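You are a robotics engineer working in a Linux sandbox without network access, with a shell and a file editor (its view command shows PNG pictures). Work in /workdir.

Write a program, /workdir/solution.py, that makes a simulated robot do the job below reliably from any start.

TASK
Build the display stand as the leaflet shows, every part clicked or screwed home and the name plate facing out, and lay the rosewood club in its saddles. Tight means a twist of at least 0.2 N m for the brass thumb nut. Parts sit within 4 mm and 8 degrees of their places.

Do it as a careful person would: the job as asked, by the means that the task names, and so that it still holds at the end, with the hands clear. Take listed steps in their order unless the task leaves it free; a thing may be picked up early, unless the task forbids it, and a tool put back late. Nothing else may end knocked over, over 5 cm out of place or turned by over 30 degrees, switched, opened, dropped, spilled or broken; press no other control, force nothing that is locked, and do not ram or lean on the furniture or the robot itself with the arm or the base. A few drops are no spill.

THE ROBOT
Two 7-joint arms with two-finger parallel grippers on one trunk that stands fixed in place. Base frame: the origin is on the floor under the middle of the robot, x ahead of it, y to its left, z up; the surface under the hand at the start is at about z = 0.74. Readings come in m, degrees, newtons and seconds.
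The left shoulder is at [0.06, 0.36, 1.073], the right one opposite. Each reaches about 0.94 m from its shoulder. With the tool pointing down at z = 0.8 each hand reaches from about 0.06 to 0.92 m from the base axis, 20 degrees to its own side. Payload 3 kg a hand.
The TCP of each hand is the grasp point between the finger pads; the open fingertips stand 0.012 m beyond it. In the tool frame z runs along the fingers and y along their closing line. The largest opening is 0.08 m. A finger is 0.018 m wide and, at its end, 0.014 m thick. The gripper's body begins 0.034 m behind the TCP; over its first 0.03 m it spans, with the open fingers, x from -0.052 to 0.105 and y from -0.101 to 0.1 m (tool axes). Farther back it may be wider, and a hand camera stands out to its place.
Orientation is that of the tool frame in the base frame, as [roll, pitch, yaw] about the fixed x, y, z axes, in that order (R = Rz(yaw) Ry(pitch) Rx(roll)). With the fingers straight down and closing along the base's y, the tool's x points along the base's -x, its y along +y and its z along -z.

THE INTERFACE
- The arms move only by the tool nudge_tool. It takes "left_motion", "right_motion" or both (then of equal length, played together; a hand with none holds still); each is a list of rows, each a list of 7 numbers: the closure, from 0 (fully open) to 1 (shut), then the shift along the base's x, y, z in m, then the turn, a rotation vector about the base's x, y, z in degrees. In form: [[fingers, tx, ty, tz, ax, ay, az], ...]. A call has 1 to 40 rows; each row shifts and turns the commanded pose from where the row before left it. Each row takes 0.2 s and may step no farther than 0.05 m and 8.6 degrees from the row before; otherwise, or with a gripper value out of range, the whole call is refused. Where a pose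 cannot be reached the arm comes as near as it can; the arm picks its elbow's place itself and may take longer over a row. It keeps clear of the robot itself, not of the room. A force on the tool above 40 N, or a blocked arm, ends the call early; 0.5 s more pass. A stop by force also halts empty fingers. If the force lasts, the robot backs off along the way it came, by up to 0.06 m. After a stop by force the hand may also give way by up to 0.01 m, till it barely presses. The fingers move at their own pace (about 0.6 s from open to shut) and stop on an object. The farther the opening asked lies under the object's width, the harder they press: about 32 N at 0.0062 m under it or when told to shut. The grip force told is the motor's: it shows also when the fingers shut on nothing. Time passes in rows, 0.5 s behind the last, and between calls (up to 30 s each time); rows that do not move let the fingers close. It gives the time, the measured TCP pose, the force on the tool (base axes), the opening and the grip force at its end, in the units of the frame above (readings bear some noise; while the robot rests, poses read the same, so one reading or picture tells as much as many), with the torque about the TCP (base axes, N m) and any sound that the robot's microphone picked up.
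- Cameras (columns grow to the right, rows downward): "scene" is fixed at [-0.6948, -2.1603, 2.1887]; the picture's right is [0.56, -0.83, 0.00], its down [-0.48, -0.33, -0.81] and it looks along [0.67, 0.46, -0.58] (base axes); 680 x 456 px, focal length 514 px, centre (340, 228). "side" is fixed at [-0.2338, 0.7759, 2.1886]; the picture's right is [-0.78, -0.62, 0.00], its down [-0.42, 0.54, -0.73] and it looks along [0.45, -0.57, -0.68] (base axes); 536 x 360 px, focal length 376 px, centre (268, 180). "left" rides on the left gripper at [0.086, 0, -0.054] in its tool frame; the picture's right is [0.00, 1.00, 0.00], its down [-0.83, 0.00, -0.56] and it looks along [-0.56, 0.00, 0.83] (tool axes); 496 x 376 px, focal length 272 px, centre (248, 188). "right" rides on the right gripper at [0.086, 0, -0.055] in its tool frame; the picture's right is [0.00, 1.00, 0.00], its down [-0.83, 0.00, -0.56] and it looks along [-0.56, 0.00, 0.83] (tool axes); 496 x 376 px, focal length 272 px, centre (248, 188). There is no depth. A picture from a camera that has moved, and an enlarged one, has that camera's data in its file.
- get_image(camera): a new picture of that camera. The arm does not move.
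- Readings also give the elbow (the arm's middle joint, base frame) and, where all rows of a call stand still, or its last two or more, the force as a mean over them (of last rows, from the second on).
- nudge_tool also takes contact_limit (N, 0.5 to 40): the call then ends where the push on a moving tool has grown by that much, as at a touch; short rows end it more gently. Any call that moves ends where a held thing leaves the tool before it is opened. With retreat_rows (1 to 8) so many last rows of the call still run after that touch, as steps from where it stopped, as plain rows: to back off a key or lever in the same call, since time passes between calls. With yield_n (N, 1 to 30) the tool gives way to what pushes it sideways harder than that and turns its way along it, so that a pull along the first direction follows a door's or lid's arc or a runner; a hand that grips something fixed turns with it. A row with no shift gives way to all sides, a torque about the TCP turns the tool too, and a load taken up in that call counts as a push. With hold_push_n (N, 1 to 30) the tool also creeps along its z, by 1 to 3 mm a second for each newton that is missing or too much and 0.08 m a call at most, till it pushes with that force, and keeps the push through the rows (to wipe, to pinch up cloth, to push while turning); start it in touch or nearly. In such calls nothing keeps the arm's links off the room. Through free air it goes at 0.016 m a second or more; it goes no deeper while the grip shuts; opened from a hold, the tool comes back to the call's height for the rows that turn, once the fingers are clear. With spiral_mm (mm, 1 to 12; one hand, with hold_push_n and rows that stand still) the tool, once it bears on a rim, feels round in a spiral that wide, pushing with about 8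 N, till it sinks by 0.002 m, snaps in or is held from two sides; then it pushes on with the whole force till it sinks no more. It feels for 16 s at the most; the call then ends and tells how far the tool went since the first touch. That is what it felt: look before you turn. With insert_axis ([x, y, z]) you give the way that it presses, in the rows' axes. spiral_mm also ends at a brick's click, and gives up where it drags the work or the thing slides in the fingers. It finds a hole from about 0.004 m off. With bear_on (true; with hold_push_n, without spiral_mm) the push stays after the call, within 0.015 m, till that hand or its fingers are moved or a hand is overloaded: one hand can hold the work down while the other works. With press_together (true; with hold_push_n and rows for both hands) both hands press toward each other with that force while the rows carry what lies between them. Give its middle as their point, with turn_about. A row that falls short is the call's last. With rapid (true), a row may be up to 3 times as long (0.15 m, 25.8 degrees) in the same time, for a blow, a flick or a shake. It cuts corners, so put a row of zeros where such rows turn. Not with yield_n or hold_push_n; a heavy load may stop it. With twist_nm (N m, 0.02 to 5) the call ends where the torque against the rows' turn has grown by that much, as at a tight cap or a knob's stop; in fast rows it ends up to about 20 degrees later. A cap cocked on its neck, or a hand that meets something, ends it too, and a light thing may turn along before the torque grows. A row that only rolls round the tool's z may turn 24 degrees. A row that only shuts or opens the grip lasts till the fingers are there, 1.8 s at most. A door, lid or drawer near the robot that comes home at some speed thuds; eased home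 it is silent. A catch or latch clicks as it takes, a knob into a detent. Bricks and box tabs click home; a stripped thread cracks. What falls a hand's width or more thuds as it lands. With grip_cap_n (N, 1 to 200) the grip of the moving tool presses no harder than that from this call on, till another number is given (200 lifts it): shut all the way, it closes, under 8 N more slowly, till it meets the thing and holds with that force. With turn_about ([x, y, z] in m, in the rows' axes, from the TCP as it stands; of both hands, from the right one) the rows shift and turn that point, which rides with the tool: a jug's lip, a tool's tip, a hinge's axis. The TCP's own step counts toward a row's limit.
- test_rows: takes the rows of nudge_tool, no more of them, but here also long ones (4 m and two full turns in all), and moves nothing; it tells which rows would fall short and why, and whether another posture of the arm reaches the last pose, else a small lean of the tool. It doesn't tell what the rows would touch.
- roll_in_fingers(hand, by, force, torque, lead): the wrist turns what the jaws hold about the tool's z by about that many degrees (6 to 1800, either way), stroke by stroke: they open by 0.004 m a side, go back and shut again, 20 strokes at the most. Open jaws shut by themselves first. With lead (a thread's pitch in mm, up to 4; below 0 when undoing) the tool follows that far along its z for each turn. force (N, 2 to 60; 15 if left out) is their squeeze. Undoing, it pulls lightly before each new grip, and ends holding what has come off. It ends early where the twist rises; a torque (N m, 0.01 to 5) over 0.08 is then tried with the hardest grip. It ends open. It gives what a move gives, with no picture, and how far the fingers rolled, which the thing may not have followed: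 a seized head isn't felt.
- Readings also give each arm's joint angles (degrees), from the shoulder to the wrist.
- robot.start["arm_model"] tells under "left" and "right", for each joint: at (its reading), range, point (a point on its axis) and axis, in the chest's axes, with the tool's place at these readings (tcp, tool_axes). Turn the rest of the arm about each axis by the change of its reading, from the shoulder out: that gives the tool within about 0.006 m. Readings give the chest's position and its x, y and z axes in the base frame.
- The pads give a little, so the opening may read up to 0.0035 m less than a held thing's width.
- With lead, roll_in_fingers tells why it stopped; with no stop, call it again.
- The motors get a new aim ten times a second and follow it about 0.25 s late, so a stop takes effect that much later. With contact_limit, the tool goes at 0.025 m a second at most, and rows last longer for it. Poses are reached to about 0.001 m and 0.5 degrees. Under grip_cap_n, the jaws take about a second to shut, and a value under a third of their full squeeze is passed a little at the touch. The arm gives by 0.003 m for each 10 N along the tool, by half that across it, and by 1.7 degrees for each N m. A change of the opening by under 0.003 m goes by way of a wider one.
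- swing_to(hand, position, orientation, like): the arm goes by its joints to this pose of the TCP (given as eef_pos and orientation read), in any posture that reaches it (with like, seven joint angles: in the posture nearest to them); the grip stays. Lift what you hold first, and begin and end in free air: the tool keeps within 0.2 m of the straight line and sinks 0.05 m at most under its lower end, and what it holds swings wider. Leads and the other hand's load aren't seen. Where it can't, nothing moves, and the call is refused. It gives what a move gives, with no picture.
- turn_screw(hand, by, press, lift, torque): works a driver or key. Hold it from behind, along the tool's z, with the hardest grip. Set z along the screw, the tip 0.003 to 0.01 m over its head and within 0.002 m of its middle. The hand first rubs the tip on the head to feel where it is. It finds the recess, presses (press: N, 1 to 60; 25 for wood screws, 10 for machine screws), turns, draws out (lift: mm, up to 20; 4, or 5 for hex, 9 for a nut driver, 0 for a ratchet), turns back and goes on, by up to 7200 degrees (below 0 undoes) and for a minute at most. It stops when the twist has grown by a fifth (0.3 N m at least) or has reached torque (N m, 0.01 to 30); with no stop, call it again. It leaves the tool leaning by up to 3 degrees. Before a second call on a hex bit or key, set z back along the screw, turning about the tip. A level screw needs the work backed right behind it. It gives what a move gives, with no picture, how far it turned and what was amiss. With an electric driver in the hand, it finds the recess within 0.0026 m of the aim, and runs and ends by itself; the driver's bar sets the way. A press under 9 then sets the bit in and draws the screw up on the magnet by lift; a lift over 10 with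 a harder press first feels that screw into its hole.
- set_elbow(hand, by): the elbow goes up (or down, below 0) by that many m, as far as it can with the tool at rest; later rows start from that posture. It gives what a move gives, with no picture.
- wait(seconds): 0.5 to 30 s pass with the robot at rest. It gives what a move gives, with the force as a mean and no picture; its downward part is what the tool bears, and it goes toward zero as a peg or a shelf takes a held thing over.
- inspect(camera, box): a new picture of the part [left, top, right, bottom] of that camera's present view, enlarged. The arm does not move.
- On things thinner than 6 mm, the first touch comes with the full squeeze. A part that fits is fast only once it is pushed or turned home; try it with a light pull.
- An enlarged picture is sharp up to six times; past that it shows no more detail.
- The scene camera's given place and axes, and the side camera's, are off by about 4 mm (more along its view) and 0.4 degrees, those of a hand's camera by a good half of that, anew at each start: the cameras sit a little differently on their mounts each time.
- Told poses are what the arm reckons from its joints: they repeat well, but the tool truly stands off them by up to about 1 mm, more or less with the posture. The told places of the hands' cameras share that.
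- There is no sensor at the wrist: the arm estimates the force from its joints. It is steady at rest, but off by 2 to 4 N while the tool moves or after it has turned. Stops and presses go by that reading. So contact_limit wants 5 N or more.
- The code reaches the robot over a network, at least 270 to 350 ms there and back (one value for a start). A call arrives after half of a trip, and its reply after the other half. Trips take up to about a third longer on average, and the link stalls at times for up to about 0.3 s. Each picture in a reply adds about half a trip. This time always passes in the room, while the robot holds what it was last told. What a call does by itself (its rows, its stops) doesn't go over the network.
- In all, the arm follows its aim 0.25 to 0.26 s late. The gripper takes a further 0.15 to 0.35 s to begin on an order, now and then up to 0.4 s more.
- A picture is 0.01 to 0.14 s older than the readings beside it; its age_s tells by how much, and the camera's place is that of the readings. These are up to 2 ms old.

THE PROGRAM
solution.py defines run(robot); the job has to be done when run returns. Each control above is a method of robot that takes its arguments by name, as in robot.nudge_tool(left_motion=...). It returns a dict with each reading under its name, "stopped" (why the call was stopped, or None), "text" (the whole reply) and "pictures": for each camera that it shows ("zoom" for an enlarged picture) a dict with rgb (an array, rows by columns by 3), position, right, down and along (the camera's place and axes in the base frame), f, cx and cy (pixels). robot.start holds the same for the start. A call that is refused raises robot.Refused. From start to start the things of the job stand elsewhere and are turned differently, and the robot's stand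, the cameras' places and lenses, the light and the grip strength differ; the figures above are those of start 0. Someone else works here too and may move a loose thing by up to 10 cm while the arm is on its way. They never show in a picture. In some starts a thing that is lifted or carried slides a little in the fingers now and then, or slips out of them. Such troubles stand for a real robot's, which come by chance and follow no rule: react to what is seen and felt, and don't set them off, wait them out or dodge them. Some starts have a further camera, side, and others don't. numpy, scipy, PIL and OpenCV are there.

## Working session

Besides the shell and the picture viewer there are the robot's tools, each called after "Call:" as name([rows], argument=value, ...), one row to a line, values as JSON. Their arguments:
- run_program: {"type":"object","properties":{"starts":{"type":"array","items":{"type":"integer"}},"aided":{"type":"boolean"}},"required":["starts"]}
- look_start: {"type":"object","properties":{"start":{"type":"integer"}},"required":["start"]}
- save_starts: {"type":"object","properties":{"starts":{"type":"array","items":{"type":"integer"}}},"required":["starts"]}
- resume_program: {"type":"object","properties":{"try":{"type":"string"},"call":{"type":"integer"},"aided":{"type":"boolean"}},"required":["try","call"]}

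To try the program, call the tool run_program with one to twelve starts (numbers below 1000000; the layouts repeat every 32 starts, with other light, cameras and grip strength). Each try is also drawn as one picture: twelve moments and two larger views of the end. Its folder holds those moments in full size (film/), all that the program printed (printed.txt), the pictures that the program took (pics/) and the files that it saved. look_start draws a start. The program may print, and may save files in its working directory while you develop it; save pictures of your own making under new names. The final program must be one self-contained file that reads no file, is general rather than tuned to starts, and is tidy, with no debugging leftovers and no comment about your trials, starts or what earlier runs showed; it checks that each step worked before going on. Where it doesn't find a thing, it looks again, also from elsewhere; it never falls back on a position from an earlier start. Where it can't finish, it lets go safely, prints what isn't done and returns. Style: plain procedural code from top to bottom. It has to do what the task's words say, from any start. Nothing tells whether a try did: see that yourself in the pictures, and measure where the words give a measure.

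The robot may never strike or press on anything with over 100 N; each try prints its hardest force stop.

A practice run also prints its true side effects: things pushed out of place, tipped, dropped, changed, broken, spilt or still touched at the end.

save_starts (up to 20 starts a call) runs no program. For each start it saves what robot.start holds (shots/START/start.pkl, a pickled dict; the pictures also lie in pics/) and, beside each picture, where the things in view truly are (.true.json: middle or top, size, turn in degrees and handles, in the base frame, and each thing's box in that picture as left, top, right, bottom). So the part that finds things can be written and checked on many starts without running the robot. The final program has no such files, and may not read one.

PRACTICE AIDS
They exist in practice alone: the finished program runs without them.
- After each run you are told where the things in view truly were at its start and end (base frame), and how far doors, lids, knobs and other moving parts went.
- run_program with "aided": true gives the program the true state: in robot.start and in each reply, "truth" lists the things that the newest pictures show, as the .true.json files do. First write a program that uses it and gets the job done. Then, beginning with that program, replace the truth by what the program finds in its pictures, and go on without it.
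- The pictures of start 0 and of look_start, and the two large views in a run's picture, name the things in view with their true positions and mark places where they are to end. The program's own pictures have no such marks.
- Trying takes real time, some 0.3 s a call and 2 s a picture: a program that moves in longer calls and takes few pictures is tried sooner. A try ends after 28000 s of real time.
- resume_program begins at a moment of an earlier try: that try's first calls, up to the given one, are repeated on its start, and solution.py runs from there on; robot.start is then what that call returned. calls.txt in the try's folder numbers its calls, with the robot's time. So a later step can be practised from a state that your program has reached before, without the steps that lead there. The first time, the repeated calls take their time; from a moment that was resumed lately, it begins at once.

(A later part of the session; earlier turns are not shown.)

Call:
run_program(starts=[64,65,66,67,69,70,71,72,73,74,75,76], aided=true)

```text
start 64: the program ran to its end; ended at 1210 s after 386 calls; force stops 0; side effects: stand concho is still touched; picture: runs/013_start64/film.png
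truly, at the start (base frame, m): walnut plinth middle [0.69, -0.009, 0.764], turned -94.0 degrees; red leather panel middle [0.633, -0.33, 0.755], turned 0.0 degrees; wooden token middle [0.659, 0.505, 0.751], turned 173.0 degrees; silver washer middle [0.474, -0.339, 0.748], turned -89.0 degrees; name plate middle [0.493, 0.352, 0.764], turned -90.0 degrees; silver washer middle [0.531, -0.512, 0.744], turned -38.0 degrees; rosewood club middle [0.508, -0.01, 0.774], turned -90.0 degrees; slim pillar middle [0.535, 0.373, 0.781], turned 56.0 degrees; brass thumb nut middle [0.463, -0.4, 0.752], turned -9.0 degrees; brass thumb nut middle [0.429, -0.192, 0.748], turned 115.0 degrees; silver concho middle [0.413, -0.395, 0.753], turned 25.0 degrees; stout pillar middle [0.539, 0.477, 0.777], turned -26.0 degrees; small saddle middle [0.633, 0.402, 0.756], turned -90.0 degrees; silver concho middle [0.42, -0.502, 0.753], turned 46.0 degrees; large saddle middle [0.623, 0.32, 0.756], turned -90.0 degrees; brass tray middle [0.608, -0.372, 0.747], turned -90.0 degrees
truly, at the end (base frame, m): walnut plinth middle [0.688, -0.009, 0.764], turned -95.0 degrees; red leather panel middle [0.7, -0.01, 0.768], turned 85.0 degrees; wooden token middle [0.7, -0.01, 0.775], turned 130.0 degrees; silver washer middle [0.708, 0.075, 0.776], turned -35.0 degrees; name plate middle [0.644, -0.005, 0.772], turned -95.0 degrees; silver washer middle [0.692, -0.094, 0.776], turned 0.0 degrees; rosewood club middle [0.508, -0.01, 0.774], turned -90.0 degrees; slim pillar middle [0.535, 0.373, 0.781], turned 56.0 degrees; brass thumb nut middle [0.707, 0.074, 0.789], turned -48.0 degrees; brass thumb nut middle [0.692, -0.095, 0.789], turned -66.0 degrees; stout pillar middle [0.539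, 0.477, 0.777], turned -26.0 degrees; small saddle middle [0.633, 0.402, 0.756], turned -90.0 degrees; silver concho middle [0.636, -0.115, 0.768], turned 55.0 degrees; large saddle middle [0.623, 0.32, 0.756], turned -90.0 degrees; brass tray middle [0.608, -0.372, 0.747], turned -90.0 degrees; pillar tray middle [0.608, 0.352, 0.748], turned -90.0 degrees
! SLIPPED concho [ 0.4918 -0.2971  0.8544] 0.0
! look_for concho [ 0.4918 -0.2971  0.8544] []
! look_for concho [ 0.4918 -0.2971  0.8544] []
! look_for concho None []
Not done: concho, slim pillar, stout pillar, small saddle, large saddle, club

start 65: the program ran to its end; ended at 1330 s after 471 calls; force stops 0; side effects: none; picture: runs/013_start65/film.png
truly, at the start (base frame, m): walnut plinth middle [0.718, -0.06, 0.764], turned -90.0 degrees; red leather panel middle [0.683, -0.38, 0.755], turned 0.0 degrees; wooden token middle [0.474, 0.31, 0.751], turned 36.0 degrees; silver washer middle [0.824, -0.311, 0.744], turned -105.0 degrees; name plate middle [0.541, 0.319, 0.764], turned -94.0 degrees; silver washer middle [0.808, -0.563, 0.744], turned -49.0 degrees; rosewood club middle [0.546, -0.067, 0.774], turned -90.0 degrees; slim pillar middle [0.883, 0.23, 0.777], turned -24.0 degrees; brass thumb nut middle [0.465, -0.234, 0.748], turned -122.0 degrees; brass thumb nut middle [0.464, -0.483, 0.748], turned 97.0 degrees; silver concho middle [0.519, -0.574, 0.753], turned -151.0 degrees; stout pillar middle [0.825, 0.147, 0.777], turned 88.0 degrees; small saddle middle [0.653, 0.444, 0.752], turned -79.0 degrees; silver concho middle [0.872, -0.419, 0.753], turned 65.0 degrees; large saddle middle [0.668, 0.279, 0.756], turned -94.0 degrees; pillar tray middle [0.655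, 0.312, 0.748], turned -94.0 degrees
truly, at the end (base frame, m): walnut plinth middle [0.717, -0.06, 0.764], turned -91.0 degrees; red leather panel middle [0.73, -0.059, 0.768], turned 89.0 degrees; wooden token middle [0.73, -0.06, 0.775], turned -24.0 degrees; silver washer middle [0.729, -0.144, 0.776], turned -136.0 degrees; name plate middle [0.674, -0.059, 0.772], turned -91.0 degrees; silver washer middle [0.73, 0.025, 0.776], turned -5.0 degrees; rosewood club middle [0.546, -0.067, 0.774], turned -90.0 degrees; slim pillar middle [0.883, 0.23, 0.777], turned -24.0 degrees; brass thumb nut middle [0.73, 0.025, 0.789], turned 93.0 degrees; brass thumb nut middle [0.728, -0.145, 0.789], turned -4.0 degrees; silver concho middle [0.674, -0.169, 0.768], turned -121.0 degrees; stout pillar middle [0.825, 0.147, 0.777], turned 88.0 degrees; silver concho middle [0.872, -0.419, 0.753], turned 65.0 degrees; large saddle middle [0.668, 0.279, 0.756], turned -94.0 degrees; brass tray middle [0.658, -0.422, 0.747], turned -90.0 degrees
! look_for concho [ 0.873  -0.4185  0.7526] [(array([ 0.8721, -0.4186,  0.7415]), (0.72, 0.93))]
! look_for concho [ 0.8729 -0.4185  0.7526] [(array([ 0.8721, -0.4184,  0.7415]), (0.73, 0.89))]
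! look_for concho [ 0.873  -0.4181  0.7526] [(array([ 0.8723, -0.4186,  0.7416]), (0.74, 0.9))]
! look_for concho [ 0.8735 -0.4187  0.7527] [(array([ 0.8722, -0.4187,  0.7417]), (0.72, 0.9))]
! look_for concho [ 0.8732 -0.4179  0.7527] [(array([ 0.872 , -0.4186,  0.7421]), (0.71, 0.92))]
! look_for concho [ 0.8731 -0.4177  0.7526] [(array([ 0.8723, -0.4189,  0.7415]), (0.71, 0.93))]
! look_for concho [ 0.8731 -0.4183  0.7527] [(array([ 0.8718, -0.4185,  0.7422]), (0.73, 0.92))]
! look_for concho [ 0.8736 -0.4183  0.7527] [(array([ 0.872 , -0.4189,  0.7417]), (0.73, 0.95))]
! look_for concho [ 0.8728 -0.4181  0.7526] [(array([ 0.8722, -0.4187,  0.7423]), (0.69, 0.89))]
! look_for concho [ 0.8729 -0.4182  0.7526] [(array([ 0.8719, -0.4188,  0.742 ]), (0.72, 0.92))]
! look_for concho [ 0.8731 -0.4182  0.7527] [(array([ 0.872 , -0.4186,  0.7418]), (0.72, 0.93))]
! look_for concho [ 0.8728 -0.4179  0.7526] [(array([ 0.8726, -0.4185,  0.7415]), (0.71, 0.91))]
Not done: concho, slim pillar, stout pillar, small saddle, large saddle, club

start 66: the program ran to its end; ended at 1075 s after 364 calls; force stops 0; side effects: none; picture: runs/013_start66/film.png
truly, at the start (base frame, m): walnut plinth middle [0.593, 0.138, 0.764], turned -91.0 degrees; red leather panel middle [0.583, -0.18, 0.755], turned 0.0 degrees; wooden token middle [0.503, 0.673, 0.751], turned -104.0 degrees; silver washer middle [0.73, -0.01, 0.744], turned 103.0 degrees; name plate middle [0.429, 0.494, 0.764], turned -90.0 degrees; silver washer middle [0.583, -0.365, 0.744], turned -114.0 degrees; rosewood club middle [0.458, 0.14, 0.774], turned -90.0 degrees; slim pillar middle [0.769, 0.397, 0.777], turned 102.0 degrees; brass thumb nut middle [0.754, -0.147, 0.748], turned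 -46.0 degrees; brass thumb nut middle [0.378, -0.241, 0.748], turned -47.0 degrees; silver concho middle [0.381, 0.035, 0.753], turned -101.0 degrees; stout pillar middle [0.659, 0.459, 0.782], turned -90.0 degrees; small saddle middle [0.753, 0.598, 0.752], turned 113.0 degrees; silver concho middle [0.465, -0.372, 0.753], turned 58.0 degrees; large saddle middle [0.559, 0.462, 0.756], turned -90.0 degrees; pillar tray middle [0.544, 0.494, 0.748], turned -90.0 degrees
truly, at the end (base frame, m): walnut plinth middle [0.589, 0.138, 0.764], turned -90.0 degrees; red leather panel middle [0.601, 0.137, 0.768], turned 90.0 degrees; wooden token middle [0.601, 0.138, 0.775], turned -149.0 degrees; silver washer middle [0.601, 0.223, 0.776], turned 43.0 degrees; name plate middle [0.546, 0.138, 0.772], turned -90.0 degrees; silver washer middle [0.601, 0.053, 0.776], turned -70.0 degrees; rosewood club middle [0.599, 0.162, 0.866], turned -90.0 degrees; slim pillar middle [0.601, 0.313, 0.79], turned 90.0 degrees; brass thumb nut middle [0.601, 0.053, 0.789], turned -127.0 degrees; brass thumb nut middle [0.601, 0.223, 0.789], turned -69.0 degrees; silver concho middle [0.547, 0.248, 0.768], turned -57.0 degrees; small saddle middle [0.601, 0.313, 0.832], turned 89.0 degrees; silver concho middle [0.548, 0.028, 0.768], turned 57.0 degrees; large saddle middle [0.602, -0.037, 0.832], turned -90.0 degrees; pillar tray middle [0.544, 0.494, 0.748], turned -90.0 degrees
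The stand is built and the club is on it.

start 67: the program ran to its end; ended at 1148 s after 412 calls; force stops 0; side effects: none; picture: runs/013_start67/film.png
truly, at the start (base frame, m): walnut plinth middle [0.703, 0.033, 0.764], turned -87.0 degrees; red leather panel middle [0.683, -0.28, 0.755], turned 0.0 degrees; wooden token middle [0.636, 0.565, 0.751], turned 88.0 degrees; silver washer middle [0.775, -0.465, 0.744], turned 92.0 degrees; name plate middle [0.543, 0.402, 0.764], turned -90.0 degrees; silver washer middle [0.86, -0.216, 0.744], turned -34.0 degrees; rosewood club middle [0.558, 0.04, 0.774], turned -90.0 degrees; slim pillar middle [0.831, 0.156, 0.777], turned -10.0 degrees; brass thumb nut middle [0.721, -0.45, 0.748], turned 102.0 degrees; brass thumb nut middle [0.475, -0.202, 0.748], turned 161.0 degrees; silver concho middle [0.532, -0.449, 0.753], turned 151.0 degrees; stout pillar middle [0.602, 0.442, 0.781], turned -4.0 degrees; small saddle middle [0.83, 0.576, 0.752], turned 8.0 degrees; silver concho middle [0.59, -0.483, 0.753], turned 0.0 degrees; large saddle middle [0.673, 0.37, 0.756], turned -90.0 degrees; brass tray middle [0.658, -0.322, 0.747], turned -90.0 degrees
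truly, at the end (base frame, m): walnut plinth middle [0.7, 0.034, 0.764], turned -87.0 degrees; red leather panel middle [0.713, 0.035, 0.768], turned 93.0 degrees; wooden token middle [0.713, 0.035, 0.775], turned 61.0 degrees; silver washer middle [0.717, -0.049, 0.776], turned 125.0 degrees; name plate middle [0.656, 0.031, 0.772], turned -86.0 degrees; silver washer middle [0.708, 0.12, 0.776], turned -1.0 degrees; rosewood club middle [0.708, 0.056, 0.866], turned -86.0 degrees; slim pillar middle [0.702, 0.21, 0.79], turned -87.0 degrees; brass thumb nut middle [0.717, -0.05, 0.789], turned -6.0 degrees; brass thumb nut middle [0.707, 0.12, 0.789], turned 65.0 degrees; silver concho middle [0.652, 0.142, 0.768], turned 140.0 degrees; stout pillar middle [0.723, -0.14, 0.79], turned -87.0 degrees; small saddle middle [0.702, 0.21, 0.832], turned -86.0 degrees; silver concho middle [0.665, -0.078, 0.768], turned 18.0 degrees; large saddle middle [0.723, -0.14, 0.832], turned 94.0 degrees
The stand is built and the club is on it.

start 69: the program ran to its end; ended at 1080 s after 354 calls; force stops 0; side effects: none; picture: runs/013_start69/film.png
truly, at the start (base frame, m): walnut plinth middle [0.726, 0.06, 0.764], turned -88.0 degrees; red leather panel middle [0.683, -0.28, 0.755], turned 0.0 degrees; wooden token middle [0.584, 0.353, 0.755], turned 180.0 degrees; silver washer middle [0.542, -0.448, 0.744], turned -171.0 degrees; name plate middle [0.543, 0.402, 0.764], turned -90.0 degrees; silver washer middle [0.708, -0.467, 0.744], turned 39.0 degrees; rosewood club middle [0.556, 0.048, 0.774], turned -90.0 degrees; slim pillar middle [0.688, 0.534, 0.777], turned 63.0 degrees; brass thumb nut middle [0.82, -0.439, 0.748],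 turned 104.0 degrees; brass thumb nut middle [0.756, -0.348, 0.752], turned 55.0 degrees; silver concho middle [0.639, -0.359, 0.757], turned 102.0 degrees; stout pillar middle [0.773, 0.367, 0.782], turned -90.0 degrees; small saddle middle [0.829, 0.551, 0.752], turned 55.0 degrees; silver concho middle [0.469, -0.229, 0.753], turned 43.0 degrees; large saddle middle [0.673, 0.37, 0.756], turned -90.0 degrees; brass tray middle [0.658, -0.322, 0.747], turned -90.0 degrees
truly, at the end (base frame, m): walnut plinth middle [0.724, 0.059, 0.764], turned -88.0 degrees; red leather panel middle [0.736, 0.059, 0.768], turned 91.0 degrees; wooden token middle [0.737, 0.059, 0.775], turned 151.0 degrees; silver washer middle [0.733, 0.145, 0.776], turned -109.0 degrees; name plate middle [0.543, 0.402, 0.764], turned -90.0 degrees; silver washer middle [0.739, -0.026, 0.776], turned 86.0 degrees; rosewood club middle [0.556, 0.048, 0.774], turned -90.0 degrees; slim pillar middle [0.688, 0.534, 0.777], turned 63.0 degrees; brass thumb nut middle [0.739, -0.025, 0.789], turned -33.0 degrees; brass thumb nut middle [0.733, 0.145, 0.789], turned 21.0 degrees; silver concho middle [0.639, -0.359, 0.757], turned 102.0 degrees; stout pillar middle [0.773, 0.367, 0.782], turned -90.0 degrees; small saddle middle [0.829, 0.551, 0.752], turned 55.0 degrees; silver concho middle [0.469, -0.229, 0.753], turned 43.0 degrees; large saddle middle [0.673, 0.37, 0.756], turned -90.0 degrees
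! look_for plate [ 0.6551 -0.0576  0.76  ] [(array([ 0.6536, -0.0998,  0.7374]), (0.77, 0.83))]
! look_for plate [ 0.6609 -0.0973  0.76  ] [(array([ 0.6532, -0.098 ,  0.7375]), (0.77, 0.83))]
! look_for plate [ 0.6604 -0.097   0.76  ] [(array([ 0.6513, -0.0933,  0.7407]), (0.76, 0.82))]
! look_for plate [ 0.6603 -0.0965  0.76  ] [(array([ 0.6525, -0.0547,  0.7373]), (0.76, 0.86))]
! look_for plate [ 0.6594 -0.0543  0.76  ] [(array([0.6477, 0.0529, 0.7393]), (0.76, 0.86))]
! look_for plate [0.6477 0.0529 0.76  ] [(array([ 0.6524, -0.1012,  0.7393]), (0.79, 0.89))]
! look_for plate [ 0.6606 -0.0979  0.76  ] [(array([ 0.6476, -0.0152,  0.7432]), (0.75, 0.79))]
Not done: plate, concho, concho, slim pillar, stout pillar, small saddle, large saddle, club

start 70: the program ran to its end; ended at 1208 s after 389 calls; force stops 0; side effects: none; picture: runs/013_start70/film.png
truly, at the start (base frame, m): walnut plinth middle [0.722, -0.022, 0.764], turned -88.0 degrees; red leather panel middle [0.683, -0.33, 0.755], turned 0.0 degrees; wooden token middle [0.912, 0.507, 0.751], turned -33.0 degrees; silver washer middle [0.865, -0.436, 0.744], turned 46.0 degrees; name plate middle [0.543, 0.352, 0.764], turned -90.0 degrees; silver washer middle [0.926, -0.36, 0.744], turned 139.0 degrees; rosewood club middle [0.54, -0.007, 0.774], turned -90.0 degrees; slim pillar middle [0.733, 0.539, 0.777], turned 84.0 degrees; brass thumb nut middle [0.843, -0.186, 0.748], turned 144.0 degrees; brass thumb nut middle [0.692, -0.507, 0.748], turned 80.0 degrees; silver concho middle [0.609, -0.443, 0.757], turned 176.0 degrees; stout pillar middle [0.773, 0.317, 0.782], turned -90.0 degrees; small saddle middle [0.527, 0.486, 0.752], turned 67.0 degrees; silver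 concho middle [0.537, -0.308, 0.757], turned 177.0 degrees; large saddle middle [0.673, 0.32, 0.756], turned -90.0 degrees; brass tray middle [0.658, -0.372, 0.747], turned -90.0 degrees
truly, at the end (base frame, m): walnut plinth middle [0.721, -0.023, 0.764], turned -88.0 degrees; red leather panel middle [0.733, -0.023, 0.768], turned 92.0 degrees; wooden token middle [0.912, 0.507, 0.751], turned -33.0 degrees; silver washer middle [0.737, -0.108, 0.776], turned 108.0 degrees; name plate middle [0.543, 0.352, 0.764], turned -90.0 degrees; silver washer middle [0.73, 0.062, 0.776], turned 78.0 degrees; rosewood club middle [0.54, -0.007, 0.774], turned -90.0 degrees; slim pillar middle [0.733, 0.539, 0.777], turned 84.0 degrees; brass thumb nut middle [0.73, 0.062, 0.789], turned 165.0 degrees; brass thumb nut middle [0.736, -0.108, 0.789], turned -31.0 degrees; silver concho middle [0.609, -0.443, 0.757], turned 176.0 degrees; stout pillar middle [0.773, 0.317, 0.782], turned -90.0 degrees; small saddle middle [0.527, 0.486, 0.752], turned 67.0 degrees; silver concho middle [0.537, -0.308, 0.757], turned 177.0 degrees; large saddle middle [0.673, 0.32, 0.756], turned -90.0 degrees
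! SLIPPED nut [ 0.704  -0.1605  0.8538] 0.0
! look_for nut [ 0.704  -0.1605  0.8538] [(array([ 0.8523, -0.1176,  0.7406]), (0.63, 0.85))]
! look_for token [0.9116 0.5068 0.7507] [(array([0.9113, 0.5069, 0.7414]), (0.55, 0.84))]
! look_for token [0.9113 0.5069 0.7507] [(array([0.9115, 0.5066, 0.741 ]), (0.56, 0.82))]
! look_for token [0.9115 0.5066 0.7507] [(array([0.9117, 0.5071, 0.7408]), (0.55, 0.8))]
! look_for token [0.9117 0.5071 0.7507] [(array([0.9115, 0.5065, 0.7409]), (0.57, 0.84))]
! look_for token [0.9115 0.5065 0.7507] [(array([0.9118, 0.5066, 0.7409]), (0.55, 0.85))]
! look_for token [0.9118 0.5066 0.7507] [(array([0.9121, 0.5066, 0.7406]), (0.6, 0.87))]
! look_for token [0.9121 0.5066 0.7507] [(array([0.9121, 0.5067, 0.7404]), (0.6, 0.82))]
! look_for token [0.9121 0.5067 0.7507] [(array([0.9118, 0.507 , 0.7406]), (0.59, 0.84))]
! look_for token [0.9118 0.507  0.7507] [(array([0.9112, 0.5067, 0.7411]), (0.55, 0.82))]
! look_for token [0.9112 0.5067 0.7507] [(array([0.9113, 0.5068, 0.7415]), (0.52, 0.83))]
! look_for token [0.9113 0.5068 0.7507] [(array([0.9116, 0.5069, 0.7408]), (0.56, 0.84))]
! look_for token [0.9116 0.5069 0.7507] [(array([0.912 , 0.5069, 0.7402]), (0.59, 0.85))]
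Not done: token, plate, concho, concho, slim pillar, stout pillar, small saddle, large saddle, club

start 71: the program ran to its end; ended at 1398 s after 558 calls; force stops 1, the hardest at 40 N; side effects: none; picture: runs/013_start71/film.png
truly, at the start (base frame, m): walnut plinth middle [0.784, -0.02, 0.764], turned -84.0 degrees; red leather panel middle [0.733, -0.33, 0.755], turned 0.0 degrees; wooden token middle [0.517, 0.208, 0.751], turned 163.0 degrees; silver washer middle [0.912, -0.315, 0.744], turned 112.0 degrees; name plate middle [0.593, 0.352, 0.764], turned -90.0 degrees; silver washer middle [0.668, -0.401, 0.748], turned -154.0 degrees; rosewood club middle [0.608, -0.01, 0.774], turned -90.0 degrees; slim pillar middle [0.626, 0.333, 0.781], turned -84.0 degrees; brass thumb nut middle [0.64, -0.532, 0.748], turned -123.0 degrees; brass thumb nut middle [0.767, -0.532, 0.748], turned 45.0 degrees; silver concho middle [0.573, -0.319, 0.757], turned 150.0 degrees; stout pillar middle [0.729, 0.516, 0.777], turned -82.0 degrees; small saddle middle [0.733, 0.402, 0.756], turned -90.0 degrees; silver concho middle [0.575, -0.498, 0.753], turned -86.0 degrees; large saddle middle [0.723, 0.32, 0.756], turned -90.0 degrees; brass tray middle [0.708, -0.372, 0.747], turned -90.0 degrees
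truly, at the end (base frame, m): walnut plinth middle [0.782, -0.024, 0.764], turned -87.0 degrees; red leather panel middle [0.794, -0.023, 0.768], turned 93.0 degrees; wooden token middle [0.517, 0.208, 0.751], turned 163.0 degrees; silver washer middle [0.788, 0.061, 0.776], turned 115.0 degrees; name plate middle [0.593, 0.352, 0.764], turned -90.0 degrees; silver washer middle [0.798, -0.109, 0.776], turned -162.0 degrees; rosewood club middle [0.608, -0.01, 0.774], turned -90.0 degrees; slim pillar middle [0.626, 0.333, 0.781], turned -84.0 degrees; brass thumb nut middle [0.521, -0.16, 0.748], turned -135.0 degrees; brass thumb nut middle [0.798, -0.109, 0.789], turned 146.0 degrees; silver concho middle [0.573, -0.319, 0.757], turned 150.0 degrees; stout pillar middle [0.729, 0.516, 0.777], turned -82.0 degrees; small saddle middle [0.733, 0.402, 0.756], turned -90.0 degrees; silver concho middle [0.575, -0.498, 0.753], turned -86.0 degrees; large saddle middle [0.723, 0.32, 0.756], turned -90.0 degrees
! SLIPPED nut [ 0.5191 -0.1585  0.8513] 0.0
! look_for nut [ 0.5191 -0.1585  0.8513] []
! look_for nut [ 0.5191 -0.1585  0.8513] [(array([1.1385, 0.6031, 0.7398]), (0.31, 0.44))]
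Not done: nut, nut, token, plate, concho, concho, slim pillar, stout pillar, small saddle, large saddle, club

start 72: the program ran to its end; ended at 1068 s after 435 calls; force stops 0; side effects: none; picture: runs/013_start72/film.png
truly, at the start (base frame, m): walnut plinth middle [0.614, 0.049, 0.764], turned -92.0 degrees; red leather panel middle [0.583, -0.28, 0.755], turned 0.0 degrees; wooden token middle [0.474, 0.546, 0.751], turned 82.0 degrees; silver washer middle [0.74, -0.116, 0.744], turned -27.0 degrees; name plate middle [0.443, 0.402, 0.764], turned -90.0 degrees; silver washer middle [0.764, -0.403, 0.744], turned -31.0 degrees; rosewood club middle [0.452, 0.045, 0.774], turned -91.0 degrees; slim pillar middle [0.502, 0.465, 0.781], turned -173.0 degrees; brass thumb nut middle [0.636, -0.341, 0.752], turned -137.0 degrees; brass thumb nut middle [0.645, -0.477, 0.748], turned 179.0 degrees; silver concho middle [0.39, -0.448, 0.753], turned -50.0 degrees; stout pillar middle [0.375, 0.444, 0.778], turned -134.0 degrees; small saddle middle [0.768, 0.555, 0.752], turned -79.0 degrees; silver concho middle [0.562, -0.478, 0.753], turned 159.0 degrees; large saddle middle [0.573, 0.37, 0.756], turned -90.0 degrees; brass tray middle [0.558, -0.322, 0.747], turned -90.0 degrees
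truly, at the end (base frame, m): walnut plinth middle [0.612, 0.049, 0.764], turned -92.0 degrees; red leather panel middle [0.625, 0.05, 0.768], turned 88.0 degrees; wooden token middle [0.626, 0.05, 0.775], turned 34.0 degrees; silver washer middle [0.627, 0.135, 0.776], turned 46.0 degrees; name plate middle [0.568, 0.051, 0.772], turned -91.0 degrees; silver washer middle [0.621, -0.036, 0.776], turned -2.0 degrees; rosewood club middle [0.452, 0.045, 0.774], turned -91.0 degrees; slim pillar middle [0.629, 0.224, 0.79], turned 88.0 degrees; brass thumb nut middle [0.622, -0.036, 0.789], turned 110.0 degrees; brass thumb nut middle [0.627, 0.134, 0.789], turned 89.0 degrees; silver concho middle [0.567, -0.059, 0.768], turned -37.0 degrees; stout pillar middle [0.375, 0.444, 0.778], turned -134.0 degrees; small saddle middle [0.768, 0.555, 0.752], turned -79.0 degrees; silver concho middle [0.573, 0.16, 0.768], turned -98.0 degrees; large saddle middle [0.573, 0.37, 0.756], turned -90.0 degrees; pillar tray middle [0.558, 0.402, 0.748], turned -90.0 degrees
! look_for stout pillar [0.3734 0.4418 0.7768] [(array([0.3688, 0.6279, 0.7443]), (0.29, 0.47))]
! look_for stout pillar [0.3688 0.6279 0.7808] [(array([0.3604, 0.6252, 0.74  ]), (0.31, 0.42))]
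! look_for stout pillar [0.3604 0.6252 0.7768] []
! look_for stout pillar [0.3604 0.6252 0.7768] []
! look_for stout pillar None []
Not done: stout pillar, small saddle, large saddle, club

start 73: the program ran to its end; ended at 1100 s after 403 calls; force stops 0; side effects: none; picture: runs/013_start73/film.png
truly, at the start (base frame, m): walnut plinth middle [0.659, 0.01, 0.764], turned -95.0 degrees; red leather panel middle [0.633, -0.33, 0.755], turned 0.0 degrees; wooden token middle [0.583, 0.508, 0.751], turned -150.0 degrees; silver washer middle [0.821, -0.338, 0.744], turned 13.0 degrees; name plate middle [0.493, 0.352, 0.764], turned -90.0 degrees; silver washer middle [0.626, -0.41, 0.748], turned -18.0 degrees; rosewood club middle [0.5, -0.017, 0.774], turned -90.0 degrees; slim pillar middle [0.794, 0.233, 0.777], turned -98.0 degrees; brass thumb nut middle [0.506, -0.5, 0.748], turned -93.0 degrees; brass thumb nut middle [0.484, -0.326, 0.752], turned 57.0 degrees; silver concho middle [0.626, -0.506, 0.753], turned -105.0 degrees; stout pillar middle [0.429, 0.334, 0.778], turned 68.0 degrees; small saddle middle [0.829, 0.389, 0.752], turned 55.0 degrees; silver concho middle [0.777, -0.496, 0.753], turned 31.0 degrees; large saddle middle [0.701, 0.523, 0.752], turned -100.0 degrees; brass tray middle [0.608, -0.372, 0.747], turned -90.0 degrees
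truly, at the end (base frame, m): walnut plinth middle [0.658, 0.01, 0.764], turned -95.0 degrees; red leather panel middle [0.67, 0.009, 0.768], turned 85.0 degrees; wooden token middle [0.67, 0.009, 0.775], turned 160.0 degrees; silver washer middle [0.661, -0.076, 0.776], turned 38.0 degrees; name plate middle [0.613, 0.014, 0.772], turned -95.0 degrees; silver washer middle [0.677, 0.094, 0.776], turned 22.0 degrees; rosewood club middle [0.5, -0.017, 0.774], turned -90.0 degrees; slim pillar middle [0.686, 0.183, 0.79], turned -95.0 degrees; brass thumb nut middle [0.677, 0.093, 0.789], turned 167.0 degrees; brass thumb nut middle [0.662, -0.076, 0.789], turned -56.0 degrees; silver concho middle [0.606, -0.096, 0.768], turned -95.0 degrees; stout pillar middle [0.429, 0.334, 0.778], turned 68.0 degrees; small saddle middle [0.829, 0.389, 0.752], turned 55.0 degrees; silver concho middle [0.626, 0.123, 0.768], turned 131.0 degrees; large saddle middle [0.701, 0.523, 0.752], turned -100.0 degrees; brass tray middle [0.609, -0.373, 0.747], turned -90.0 degrees
! look_for stout pillar [0.4286 0.3343 0.7767] [(array([0.6026, 0.249 , 0.7396]), (0.36, 0.42))]
! look_for stout pillar [0.6026 0.249  0.7767] [(array([0.4279, 0.3343, 0.7413]), (0.78, 0.77))]
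! look_for stout pillar [0.4279 0.3343 0.7767] []
! look_for stout pillar [0.4279 0.3343 0.7767] []
! look_for stout pillar None []
Not done: stout pillar, small saddle, large saddle, club

start 74: the program ran to its end; ended at 1307 s after 465 calls; force stops 0; side effects: none; picture: runs/013_start74/film.png
truly, at the start (base frame, m): walnut plinth middle [0.719, 0.043, 0.764], turned -95.0 degrees; red leather panel middle [0.683, -0.28, 0.755], turned 0.0 degrees; wooden token middle [0.587, 0.342, 0.755], turned -13.0 degrees; silver washer middle [0.757, -0.469, 0.744], turned 157.0 degrees; name plate middle [0.542, 0.39, 0.764], turned -90.0 degrees; silver washer middle [0.851, -0.457, 0.744], turned -140.0 degrees; rosewood club middle [0.54, 0.037, 0.774], turned -89.0 degrees; slim pillar middle [0.752, 0.569, 0.777], turned 25.0 degrees; brass thumb nut middle [0.694, -0.391, 0.752], turned -57.0 degrees; brass thumb nut middle [0.65, -0.443, 0.748], turned -167.0 degrees; silver concho middle [0.512, -0.454, 0.753], turned 116.0 degrees; stout pillar middle [0.811, 0.538, 0.777], turned -106.0 degrees; small saddle middle [0.896, 0.386, 0.752], turned 168.0 degrees; silver concho middle [0.602, -0.342, 0.757], turned -35.0 degrees; large saddle middle [0.673, 0.358, 0.756], turned -90.0 degrees; brass tray middle [0.658, -0.322, 0.747], turned -90.0 degrees
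truly, at the end (base frame, m): walnut plinth middle [0.717, 0.042, 0.764], turned -96.0 degrees; red leather panel middle [0.729, 0.04, 0.768], turned 84.0 degrees; wooden token middle [0.729, 0.04, 0.775], turned -49.0 degrees; silver washer middle [0.72, -0.043, 0.776], turned -165.0 degrees; name plate middle [0.673, 0.046, 0.772], turned -96.0 degrees; silver washer middle [0.738, 0.125, 0.776], turned -130.0 degrees; rosewood club middle [0.54, 0.037, 0.774], turned -89.0 degrees; slim pillar middle [0.752, 0.569, 0.777], turned 25.0 degrees; brass thumb nut middle [0.737, 0.125, 0.789], turned 170.0 degrees; brass thumb nut middle [0.72, -0.044, 0.789], turned 60.0 degrees; silver concho middle [0.512, -0.454, 0.753], turned 116.0 degrees; stout pillar middle [0.811, 0.538, 0.777], turned -106.0 degrees; small saddle middle [0.896, 0.386, 0.752], turned 168.0 degrees; silver concho middle [0.664, -0.064, 0.768], turned -41.0 degrees; large saddle middle [0.673, 0.358, 0.756], turned -90.0 degrees
! look_for concho [ 0.5129 -0.4522  0.7529] [(array([ 0.5127, -0.453 ,  0.7405]), (0.77, 0.96))]
! look_for concho [ 0.5132 -0.4524  0.753 ] [(array([ 0.513 , -0.4528,  0.7408]), (0.74, 0.92))]
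! look_for concho [ 0.5128 -0.4526  0.7529] [(array([ 0.5128, -0.453 ,  0.7406]), (0.73, 0.9))]
! look_for concho [ 0.5126 -0.4524  0.7529] [(array([ 0.5127, -0.453 ,  0.7407]), (0.73, 0.9))]
! look_for concho [ 0.513  -0.4523  0.753 ] [(array([ 0.5128, -0.4532,  0.7404]), (0.75, 0.93))]
! look_for concho [ 0.513  -0.4523  0.7529] [(array([ 0.5127, -0.4532,  0.7407]), (0.72, 0.94))]
! look_for concho [ 0.5129 -0.4525  0.753 ] [(array([ 0.5125, -0.4532,  0.7406]), (0.73, 0.92))]
! look_for concho [ 0.513  -0.4524  0.753 ] [(array([ 0.5126, -0.4527,  0.7419]), (0.75, 0.9))]
! look_for concho [ 0.5128 -0.4524  0.7529] [(array([ 0.5126, -0.4532,  0.7402]), (0.72, 0.92))]
! look_for concho [ 0.5128 -0.4523  0.7529] [(array([ 0.5126, -0.453 ,  0.7409]), (0.73, 0.91))]
! look_for concho [ 0.5131 -0.4525  0.753 ] [(array([ 0.5129, -0.453 ,  0.7406]), (0.75, 0.93))]
! look_for concho [ 0.513  -0.4527  0.7529] [(array([ 0.5126, -0.4531,  0.7407]), (0.71, 0.89))]
Not done: concho, slim pillar, stout pillar, small saddle, large saddle, club

start 75: the program ran to its end; ended at 990 s after 373 calls; force stops 0; side effects: none; picture: runs/013_start75/film.png
truly, at the start (base frame, m): walnut plinth middle [0.683, 0.131, 0.764], turned -95.0 degrees; red leather panel middle [0.636, -0.175, 0.755], turned -1.0 degrees; wooden token middle [0.422, 0.525, 0.751], turned -162.0 degrees; silver washer middle [0.839, -0.195, 0.744], turned -29.0 degrees; name plate middle [0.493, 0.502, 0.764], turned -90.0 degrees; silver washer middle [0.655, -0.282, 0.748], turned -157.0 degrees; rosewood club middle [0.482, 0.151, 0.774], turned -89.0 degrees; slim pillar middle [0.532, 0.518, 0.781], turned -5.0 degrees; brass thumb nut middle [0.716, -0.379, 0.748], turned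 142.0 degrees; brass thumb nut middle [0.484, -0.157, 0.752], turned 137.0 degrees; stout pillar middle [0.723, 0.467, 0.782], turned -90.0 degrees; small saddle middle [0.643, 0.62, 0.752], turned -106.0 degrees; silver concho middle [0.584, -0.236, 0.757], turned -104.0 degrees; large saddle middle [0.623, 0.47, 0.756], turned -90.0 degrees; brass tray middle [0.61, -0.217, 0.747], turned -91.0 degrees; pillar tray middle [0.608, 0.502, 0.748], turned -90.0 degrees
truly, at the end (base frame, m): walnut plinth middle [0.677, 0.133, 0.764], turned -95.0 degrees; red leather panel middle [0.69, 0.133, 0.768], turned -95.0 degrees; wooden token middle [0.422, 0.525, 0.751], turned -162.0 degrees; silver washer middle [0.696, 0.217, 0.776], turned 69.0 degrees; silver washer middle [0.682, 0.048, 0.776], turned -148.0 degrees; rosewood club middle [0.482, 0.151, 0.774], turned -89.0 degrees; slim pillar middle [0.532, 0.518, 0.781], turned -5.0 degrees; brass thumb nut middle [0.681, 0.048, 0.789], turned 38.0 degrees; brass thumb nut middle [0.531, 0.403, 0.753], turned 97.0 degrees; silver concho middle [0.456, -0.382, 0.753], turned -115.0 degrees; stout pillar middle [0.723, 0.467, 0.782], turned -90.0 degrees; small saddle middle [0.643, 0.62, 0.752], turned -106.0 degrees; silver concho middle [0.584, -0.236, 0.757], turned -104.0 degrees; large saddle middle [0.623, 0.47, 0.756], turned -90.0 degrees; pillar tray middle [0.608, 0.502, 0.748], turned -90.0 degrees
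! look_for washer [0.4309 0.3385 0.8443] [(array([0.4325, 0.3409, 0.7392]), (0.87, 0.91))]
! SLIPPED nut [0.5494 0.1815 0.8548] 0.0
! look_for nut [0.5494 0.1815 0.8548] []
! look_for nut [0.5494 0.1815 0.8548] [(array([0.5317, 0.4029, 0.7415]), (0.35, 0.55))]
! look_for nut [0.5317 0.4029 0.7482] []
! look_for nut [0.5317 0.4029 0.7482] [(array([1.0999, 0.3688, 0.7442]), (0.32, 0.44))]
Not done: nut, token, plate, concho, concho, slim pillar, stout pillar, small saddle, large saddle, club

start 76: the program crashed; ended at 133 s after 61 calls; force stops 0; side effects: none; picture: runs/013_start76/film.png
truly, at the start (base frame, m): walnut plinth middle [0.71, -0.005, 0.764], turned -89.0 degrees; red leather panel middle [0.683, -0.33, 0.755], turned 0.0 degrees; wooden token middle [0.67, 0.507, 0.751], turned -35.0 degrees; silver washer middle [0.646, -0.511, 0.744], turned -71.0 degrees; name plate middle [0.543, 0.352, 0.764], turned -90.0 degrees; silver washer middle [0.798, -0.506, 0.744], turned -65.0 degrees; rosewood club middle [0.543, -0.014, 0.774], turned -88.0 degrees; slim pillar middle [0.843, 0.501, 0.777], turned 55.0 degrees; brass thumb nut middle [0.548, -0.506, 0.748], turned 129.0 degrees; brass thumb nut middle [0.857, -0.301, 0.748], turned -153.0 degrees; silver concho middle [0.487, -0.504, 0.753], turned -169.0 degrees; stout pillar middle [0.773, 0.317, 0.782], turned -90.0 degrees; small saddle middle [0.683, 0.402, 0.756], turned -90.0 degrees; silver concho middle [0.731, -0.423, 0.757], turned -4.0 degrees; large saddle middle [0.673, 0.32, 0.756], turned -90.0 degrees; brass tray middle [0.658, -0.372, 0.747], turned -90.0 degrees
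truly, at the end (base frame, m): walnut plinth middle [0.71, -0.005, 0.764], turned -89.0 degrees; red leather panel middle [0.683, -0.33, 0.755], turned 0.0 degrees; wooden token middle [0.67, 0.507, 0.751], turned -35.0 degrees; silver washer middle [0.646, -0.511, 0.744], turned -71.0 degrees; name plate middle [0.543, 0.352, 0.764], turned -90.0 degrees; silver washer middle [0.798, -0.506, 0.744], turned -65.0 degrees; rosewood club middle [0.543, -0.014, 0.774], turned -88.0 degrees; slim pillar middle [0.843, 0.501, 0.777], turned 55.0 degrees; stout pillar middle [0.773, 0.317, 0.782], turned -90.0 degrees; small saddle middle [0.683, 0.402, 0.756], turned -90.0 degrees; silver concho middle [0.731, -0.423, 0.757], turned -4.0 degrees; large saddle middle [0.673, 0.32, 0.756], turned -90.0 degrees; brass tray middle [0.658, -0.372, 0.747], turned -90.0 degrees; leaflet middle [0.955, -0.04, 0.873], turned -97.0 degrees; brown carton back bottom flap middle [0.734, -0.095, 0.457], turned to 0.0 degrees (shut 90.0, open 0.0)
truly, parts that move: brown carton back bottom flap turns from 90 (shut) to 0 (open) degrees: 0 at the start, 0 to 0 on the way, 0 at the end
Traceback (most recent call last):
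  File "solution.py", line 1382, in run
    real_run(Spy(robot))
    ~~~~~~~~^^^^^^^^^^^^
  File "solution.py", line 1346, in run
    if not mount(kind, np.array(foot) * MM, depth * MM):
           ~~~~~^^^^^^^^^^^^^^^^^^^^^^^^^^^^^^^^^^^^^^^
  File "solution.py", line 1325, in mount
    if not pick_up(plan):
           ~~~~~~~^^^^^^
  File "solution.py", line 1179, in pick_up
    if not still_there(hand, part):
           ~~~~~~~~~~~^^^^^^^^^^^^
  File "solution.py", line 1098, in still_there
    views, others = [take_view(hand, corners(part, 0.012))], others_than(part)
                     ~~~~~~~~~^^^^^^^^^^^^^^^^^^^^^^^^^^^^
  File "solution.py", line 486, in take_view
    picture = cell['robot'].inspect(camera=hand, box=box)['pictures']['zoom']
              ~~~~~~~~~~~~~~~~~~~~~^^^^^^^^^^^^^^^^^^^^^^
  File "solution.py", line 1377, in call
    if r.get('truth') and r.get('pictures'): cell['last truth'] = r['truth']; watch(r['truth'])
                                                                              ~~~~~^^^^^^^^^^^^
  File "solution.py", line 1369, in watch
    if cell['reading']['time_s'] > 100 and not held: print('        truth', t['name'], t['centre'], 'yaw', t['yaw'], 'tilt', t['tilt'])
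                                                                                                           ~^^^^^^^
KeyError: 'yaw'
```

```bash
cd /workdir && ls runs | tail -13 | tr '\n' ' ' && for s in 65 74 70; do echo "== $s"; grep -E "look (concho|token)" runs/013_start$s/log.txt | tail -3 | cut -c1-160; done; for s in 64 71 75; do echo "== $s"; grep -B7 -A7 -E "SLIPPED" runs/013_start$s/log.txt | cut -c1-230; done
```

```text
012_start62 013_start64 013_start65 013_start66 013_start67 013_start69 013_start70 013_start71 013_start72 013_start73 013_start74 013_start75 013_start76 == 65
      look concho v164 share 0.55 rating 0.17 moved [0.  0.  0.1] [ 0. -0.  0.]
      look concho v170 share 0.65 rating 0.65 moved [ 0.8  0.7 -0. ] [-0.  0. -0.]
      look concho v171 share 0.53 rating 0.12 moved [0.7 0.3 0.1] [ 0. -0.  0.]
== 74
      look concho v158 share 0.65 rating 0.18 moved [0.4 0.4 0. ] [ 0. -0. -0.]
      look concho v164 share 0.70 rating 0.70 moved [ 0.1  0.3 -0.1] [-0.  0. -0.]
      look concho v165 share 0.67 rating 0.21 moved [0.2 0.5 0. ] [ 0.  0. -0.]
== 70
      look token v127 share 0.28 rating 0.28 moved [0.8 0.1 0. ] [-0.  0. -0.]
      look token v133 share 0.33 rating 0.33 moved [0.7 0.  0. ] [-0. -0. -0.]
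      look token v139 share 0.29 rating 0.29 moved [ 0.4 -0.2  0. ] [ 0. -0. -0.]
== 64
      look concho v87 share 0.71 rating 0.71 moved [0.1 0.7 0. ] [ 0. -0.  0.]
    #272 1013.0 nudge r contac=8 [ 413.8 -395.2  783.5] F [1.4 0.  1.5] gap 36.3 | head pan, tilt: [-3.3, 48.1]
      look concho v88 share 0.68 rating 0.68 moved [ 0.1 -0.3  0.2] [-0. -0. -0.]
    #274 1016.1 nudge r contac=6 [ 414.2 -394.2  765.4] F [-0.4  1.7  1.6] gap 35.9 | head pan, tilt: [-3.3, 48.1]
    #275 1017.6 nudge r  [ 414.2 -394.2  765. ] F [-1.3 -0.4  1.3] gap 26.5 | head pan, tilt: [-3.3, 48.1]
    #276 1019.2 nudge r  [ 413.9 -393.9  789.3] F [ 0.  -0.1 -1. ] gap 26.5 | head pan, tilt: [-3.3, 48.1]
    #277 1021.4 nudge r  [ 491.8 -297.1  854.4] F [-0.2  0.7 -0.7] gap 0.0 | head pan, tilt: [-3.3, 48.1] heard: thud, thud stopped in row 7 (right hand): the held thing left the tool
! SLIPPED concho [ 0.4918 -0.2971  0.8544] 0.0
    #278 1024.6 nudge r  [ 419.  -322.   970.6] F [-3.2 -0.8 -1.5] gap 0.0 | head pan, tilt: [-3.3, 48.1]
        truth silver concho [0.055, -0.083, 0.153] yaw -140.0 tilt 161
    #280 1027.8 nudge r  [420.  -99.8 971. ] F [-2.1 -0.6 -1.5] gap 0.0 | head pan, tilt: [-3.3, 48.1]
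    #282 1030.6 nudge r  [ 560.3 -100.8  969.6] F [-3.2 -0.6 -0.9] gap 0.0 | head pan, tilt: [-3.3, 48.1]
    #284 1033.9 nudge r  [ 560.  -319.2  970.6] F [-3.5  0.  -1.1] gap 0.0 | head pan, tilt: [-3.3, 48.1]
    #286 1037.0 nudge r  [ 559.8 -540.2  970.5] F [-2.3  0.  -1.4] gap 0.0 | head pan, tilt: [-3.3, 48.1]
! look_for concho [ 0.4918 -0.2971  0.8544] []
== 71
    #151 340.2 nudge r contac=6 [ 803.6 -105.3  802. ] F [-1.2 -0.1 -0.7] gap 25.8 | stopped in row 4 (right hand): TOUCH
    lowered -0.3 [-0.   0.4  8.4]
    #152 402.7 roll_ r hand= by=1800 force=20 torque=0.3 lead=1.5 [ 803.  -105.7  797.7] F [ 1.   1.3 -0.9] gap 41.1 | fingers rolled: 910.0 strokes: 6
    #153 466.4 roll_ r hand= by=1800 force=20 torque=0.3 lead=1.5 [ 802.3 -105.1  794.7] F [-0.6  0.1 -0.8] gap 41.1 | fingers rolled: 890.0 strokes: 6
    #154 535.5 roll_ r hand= by=1800 force=20 torque=0.3 lead=1.5 [ 801.7 -106.1  795.5] F [-0.5  0.5 -1.9] gap 40.5 | fingers rolled: 900.0 strokes: 6
    #155 602.8 roll_ r hand= by=1800 force=20 torque=0.3 lead=1.5 [ 801.1 -107.4  795.4] F [ 0.   0.6 -0.8] gap 41.4 | fingers rolled: 900.0 strokes: 6
    #156 667.4 roll_ r hand= by=1800 force=20 torque=0.3 lead=1.5 [ 798.3 -107.6  796.6] F [ 0.2  0.9 -0.9] gap 41.4 | fingers rolled: 900.0 strokes: 6
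! SLIPPED nut [ 0.5191 -0.1585  0.8513] 0.0
        truth walnut plinth [0.781, -0.024, 0.764] yaw -87.0 tilt 0
        truth red leather panel [0.794, -0.023, 0.768] yaw 93.0 tilt 0
        truth silver washer [0.788, 0.061, 0.776] yaw 115.0 tilt 0
        truth silver washer [0.798, -0.109, 0.776] yaw -162.0 tilt 0
        truth brass thumb nut [0.798, -0.109, 0.789] yaw 145.0 tilt 0
! look_for nut [ 0.5191 -0.1585  0.8513] []
! look_for nut [ 0.5191 -0.1585  0.8513] [(array([1.1385, 0.6031, 0.7398]), (0.31, 0.44))]
== 75
      stand plinth v84 share 0.72 rating 0.72 moved [-0.1 -1.2  0.1] [ 0.   0.  -0.7]
      seated nut v85 share 0.93 rating 0.93 moved [-0.3  0.4  0.9] [ 0.1 -1.   0. ]
STEP nut (-85, 12, 17) 778.3
  plan left stage 0.66 [ 0.4849 -0.1571  0.7442] [-60. -20.   0.] [0.557  0.213  0.7402] [-60. -20.   0.] [-50.9 -25.3  12.3 152.    6.3  53.3 -43.8]
      look nut v86 share 0.87 rating 0.87 moved [-1.2 -0.2  0.1] [-0. -0. -0.]
      look nut v87 share 0.86 rating 0.86 moved [-0.3  0.5  0. ] [-0. -0. -0.]
    #272 814.1 nudge l  [549.4 181.5 854.8] F [-1.4  1.6 -2.7] gap 0.0 | stopped in row 13 (left hand): the held thing left the tool
! SLIPPED nut [0.5494 0.1815 0.8548] 0.0
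        truth brass thumb nut [0.531, 0.403, 0.753] yaw 97.0 tilt 90
! look_for nut [0.5494 0.1815 0.8548] []
! look_for nut [0.5494 0.1815 0.8548] [(array([0.5317, 0.4029, 0.7415]), (0.35, 0.55))]
  plan left final 1.0 [0.5317 0.4029 0.7402] [90. -0. -0.] [0.6972 0.217  0.7815] [-65.   0.   0.] [-59.5 -26.8  20.7 152.3  11.8  53.5 -47.6]
      look nut v111 share 0.17 rating 0.17 moved [ 0.7  2.8 -0. ] [ 0.  0. -0.]
! look_for nut [0.5317 0.4029 0.7482] []
! look_for nut [0.5317 0.4029 0.7482] [(array([1.0999, 0.3688, 0.7442]), (0.32, 0.44))]
```

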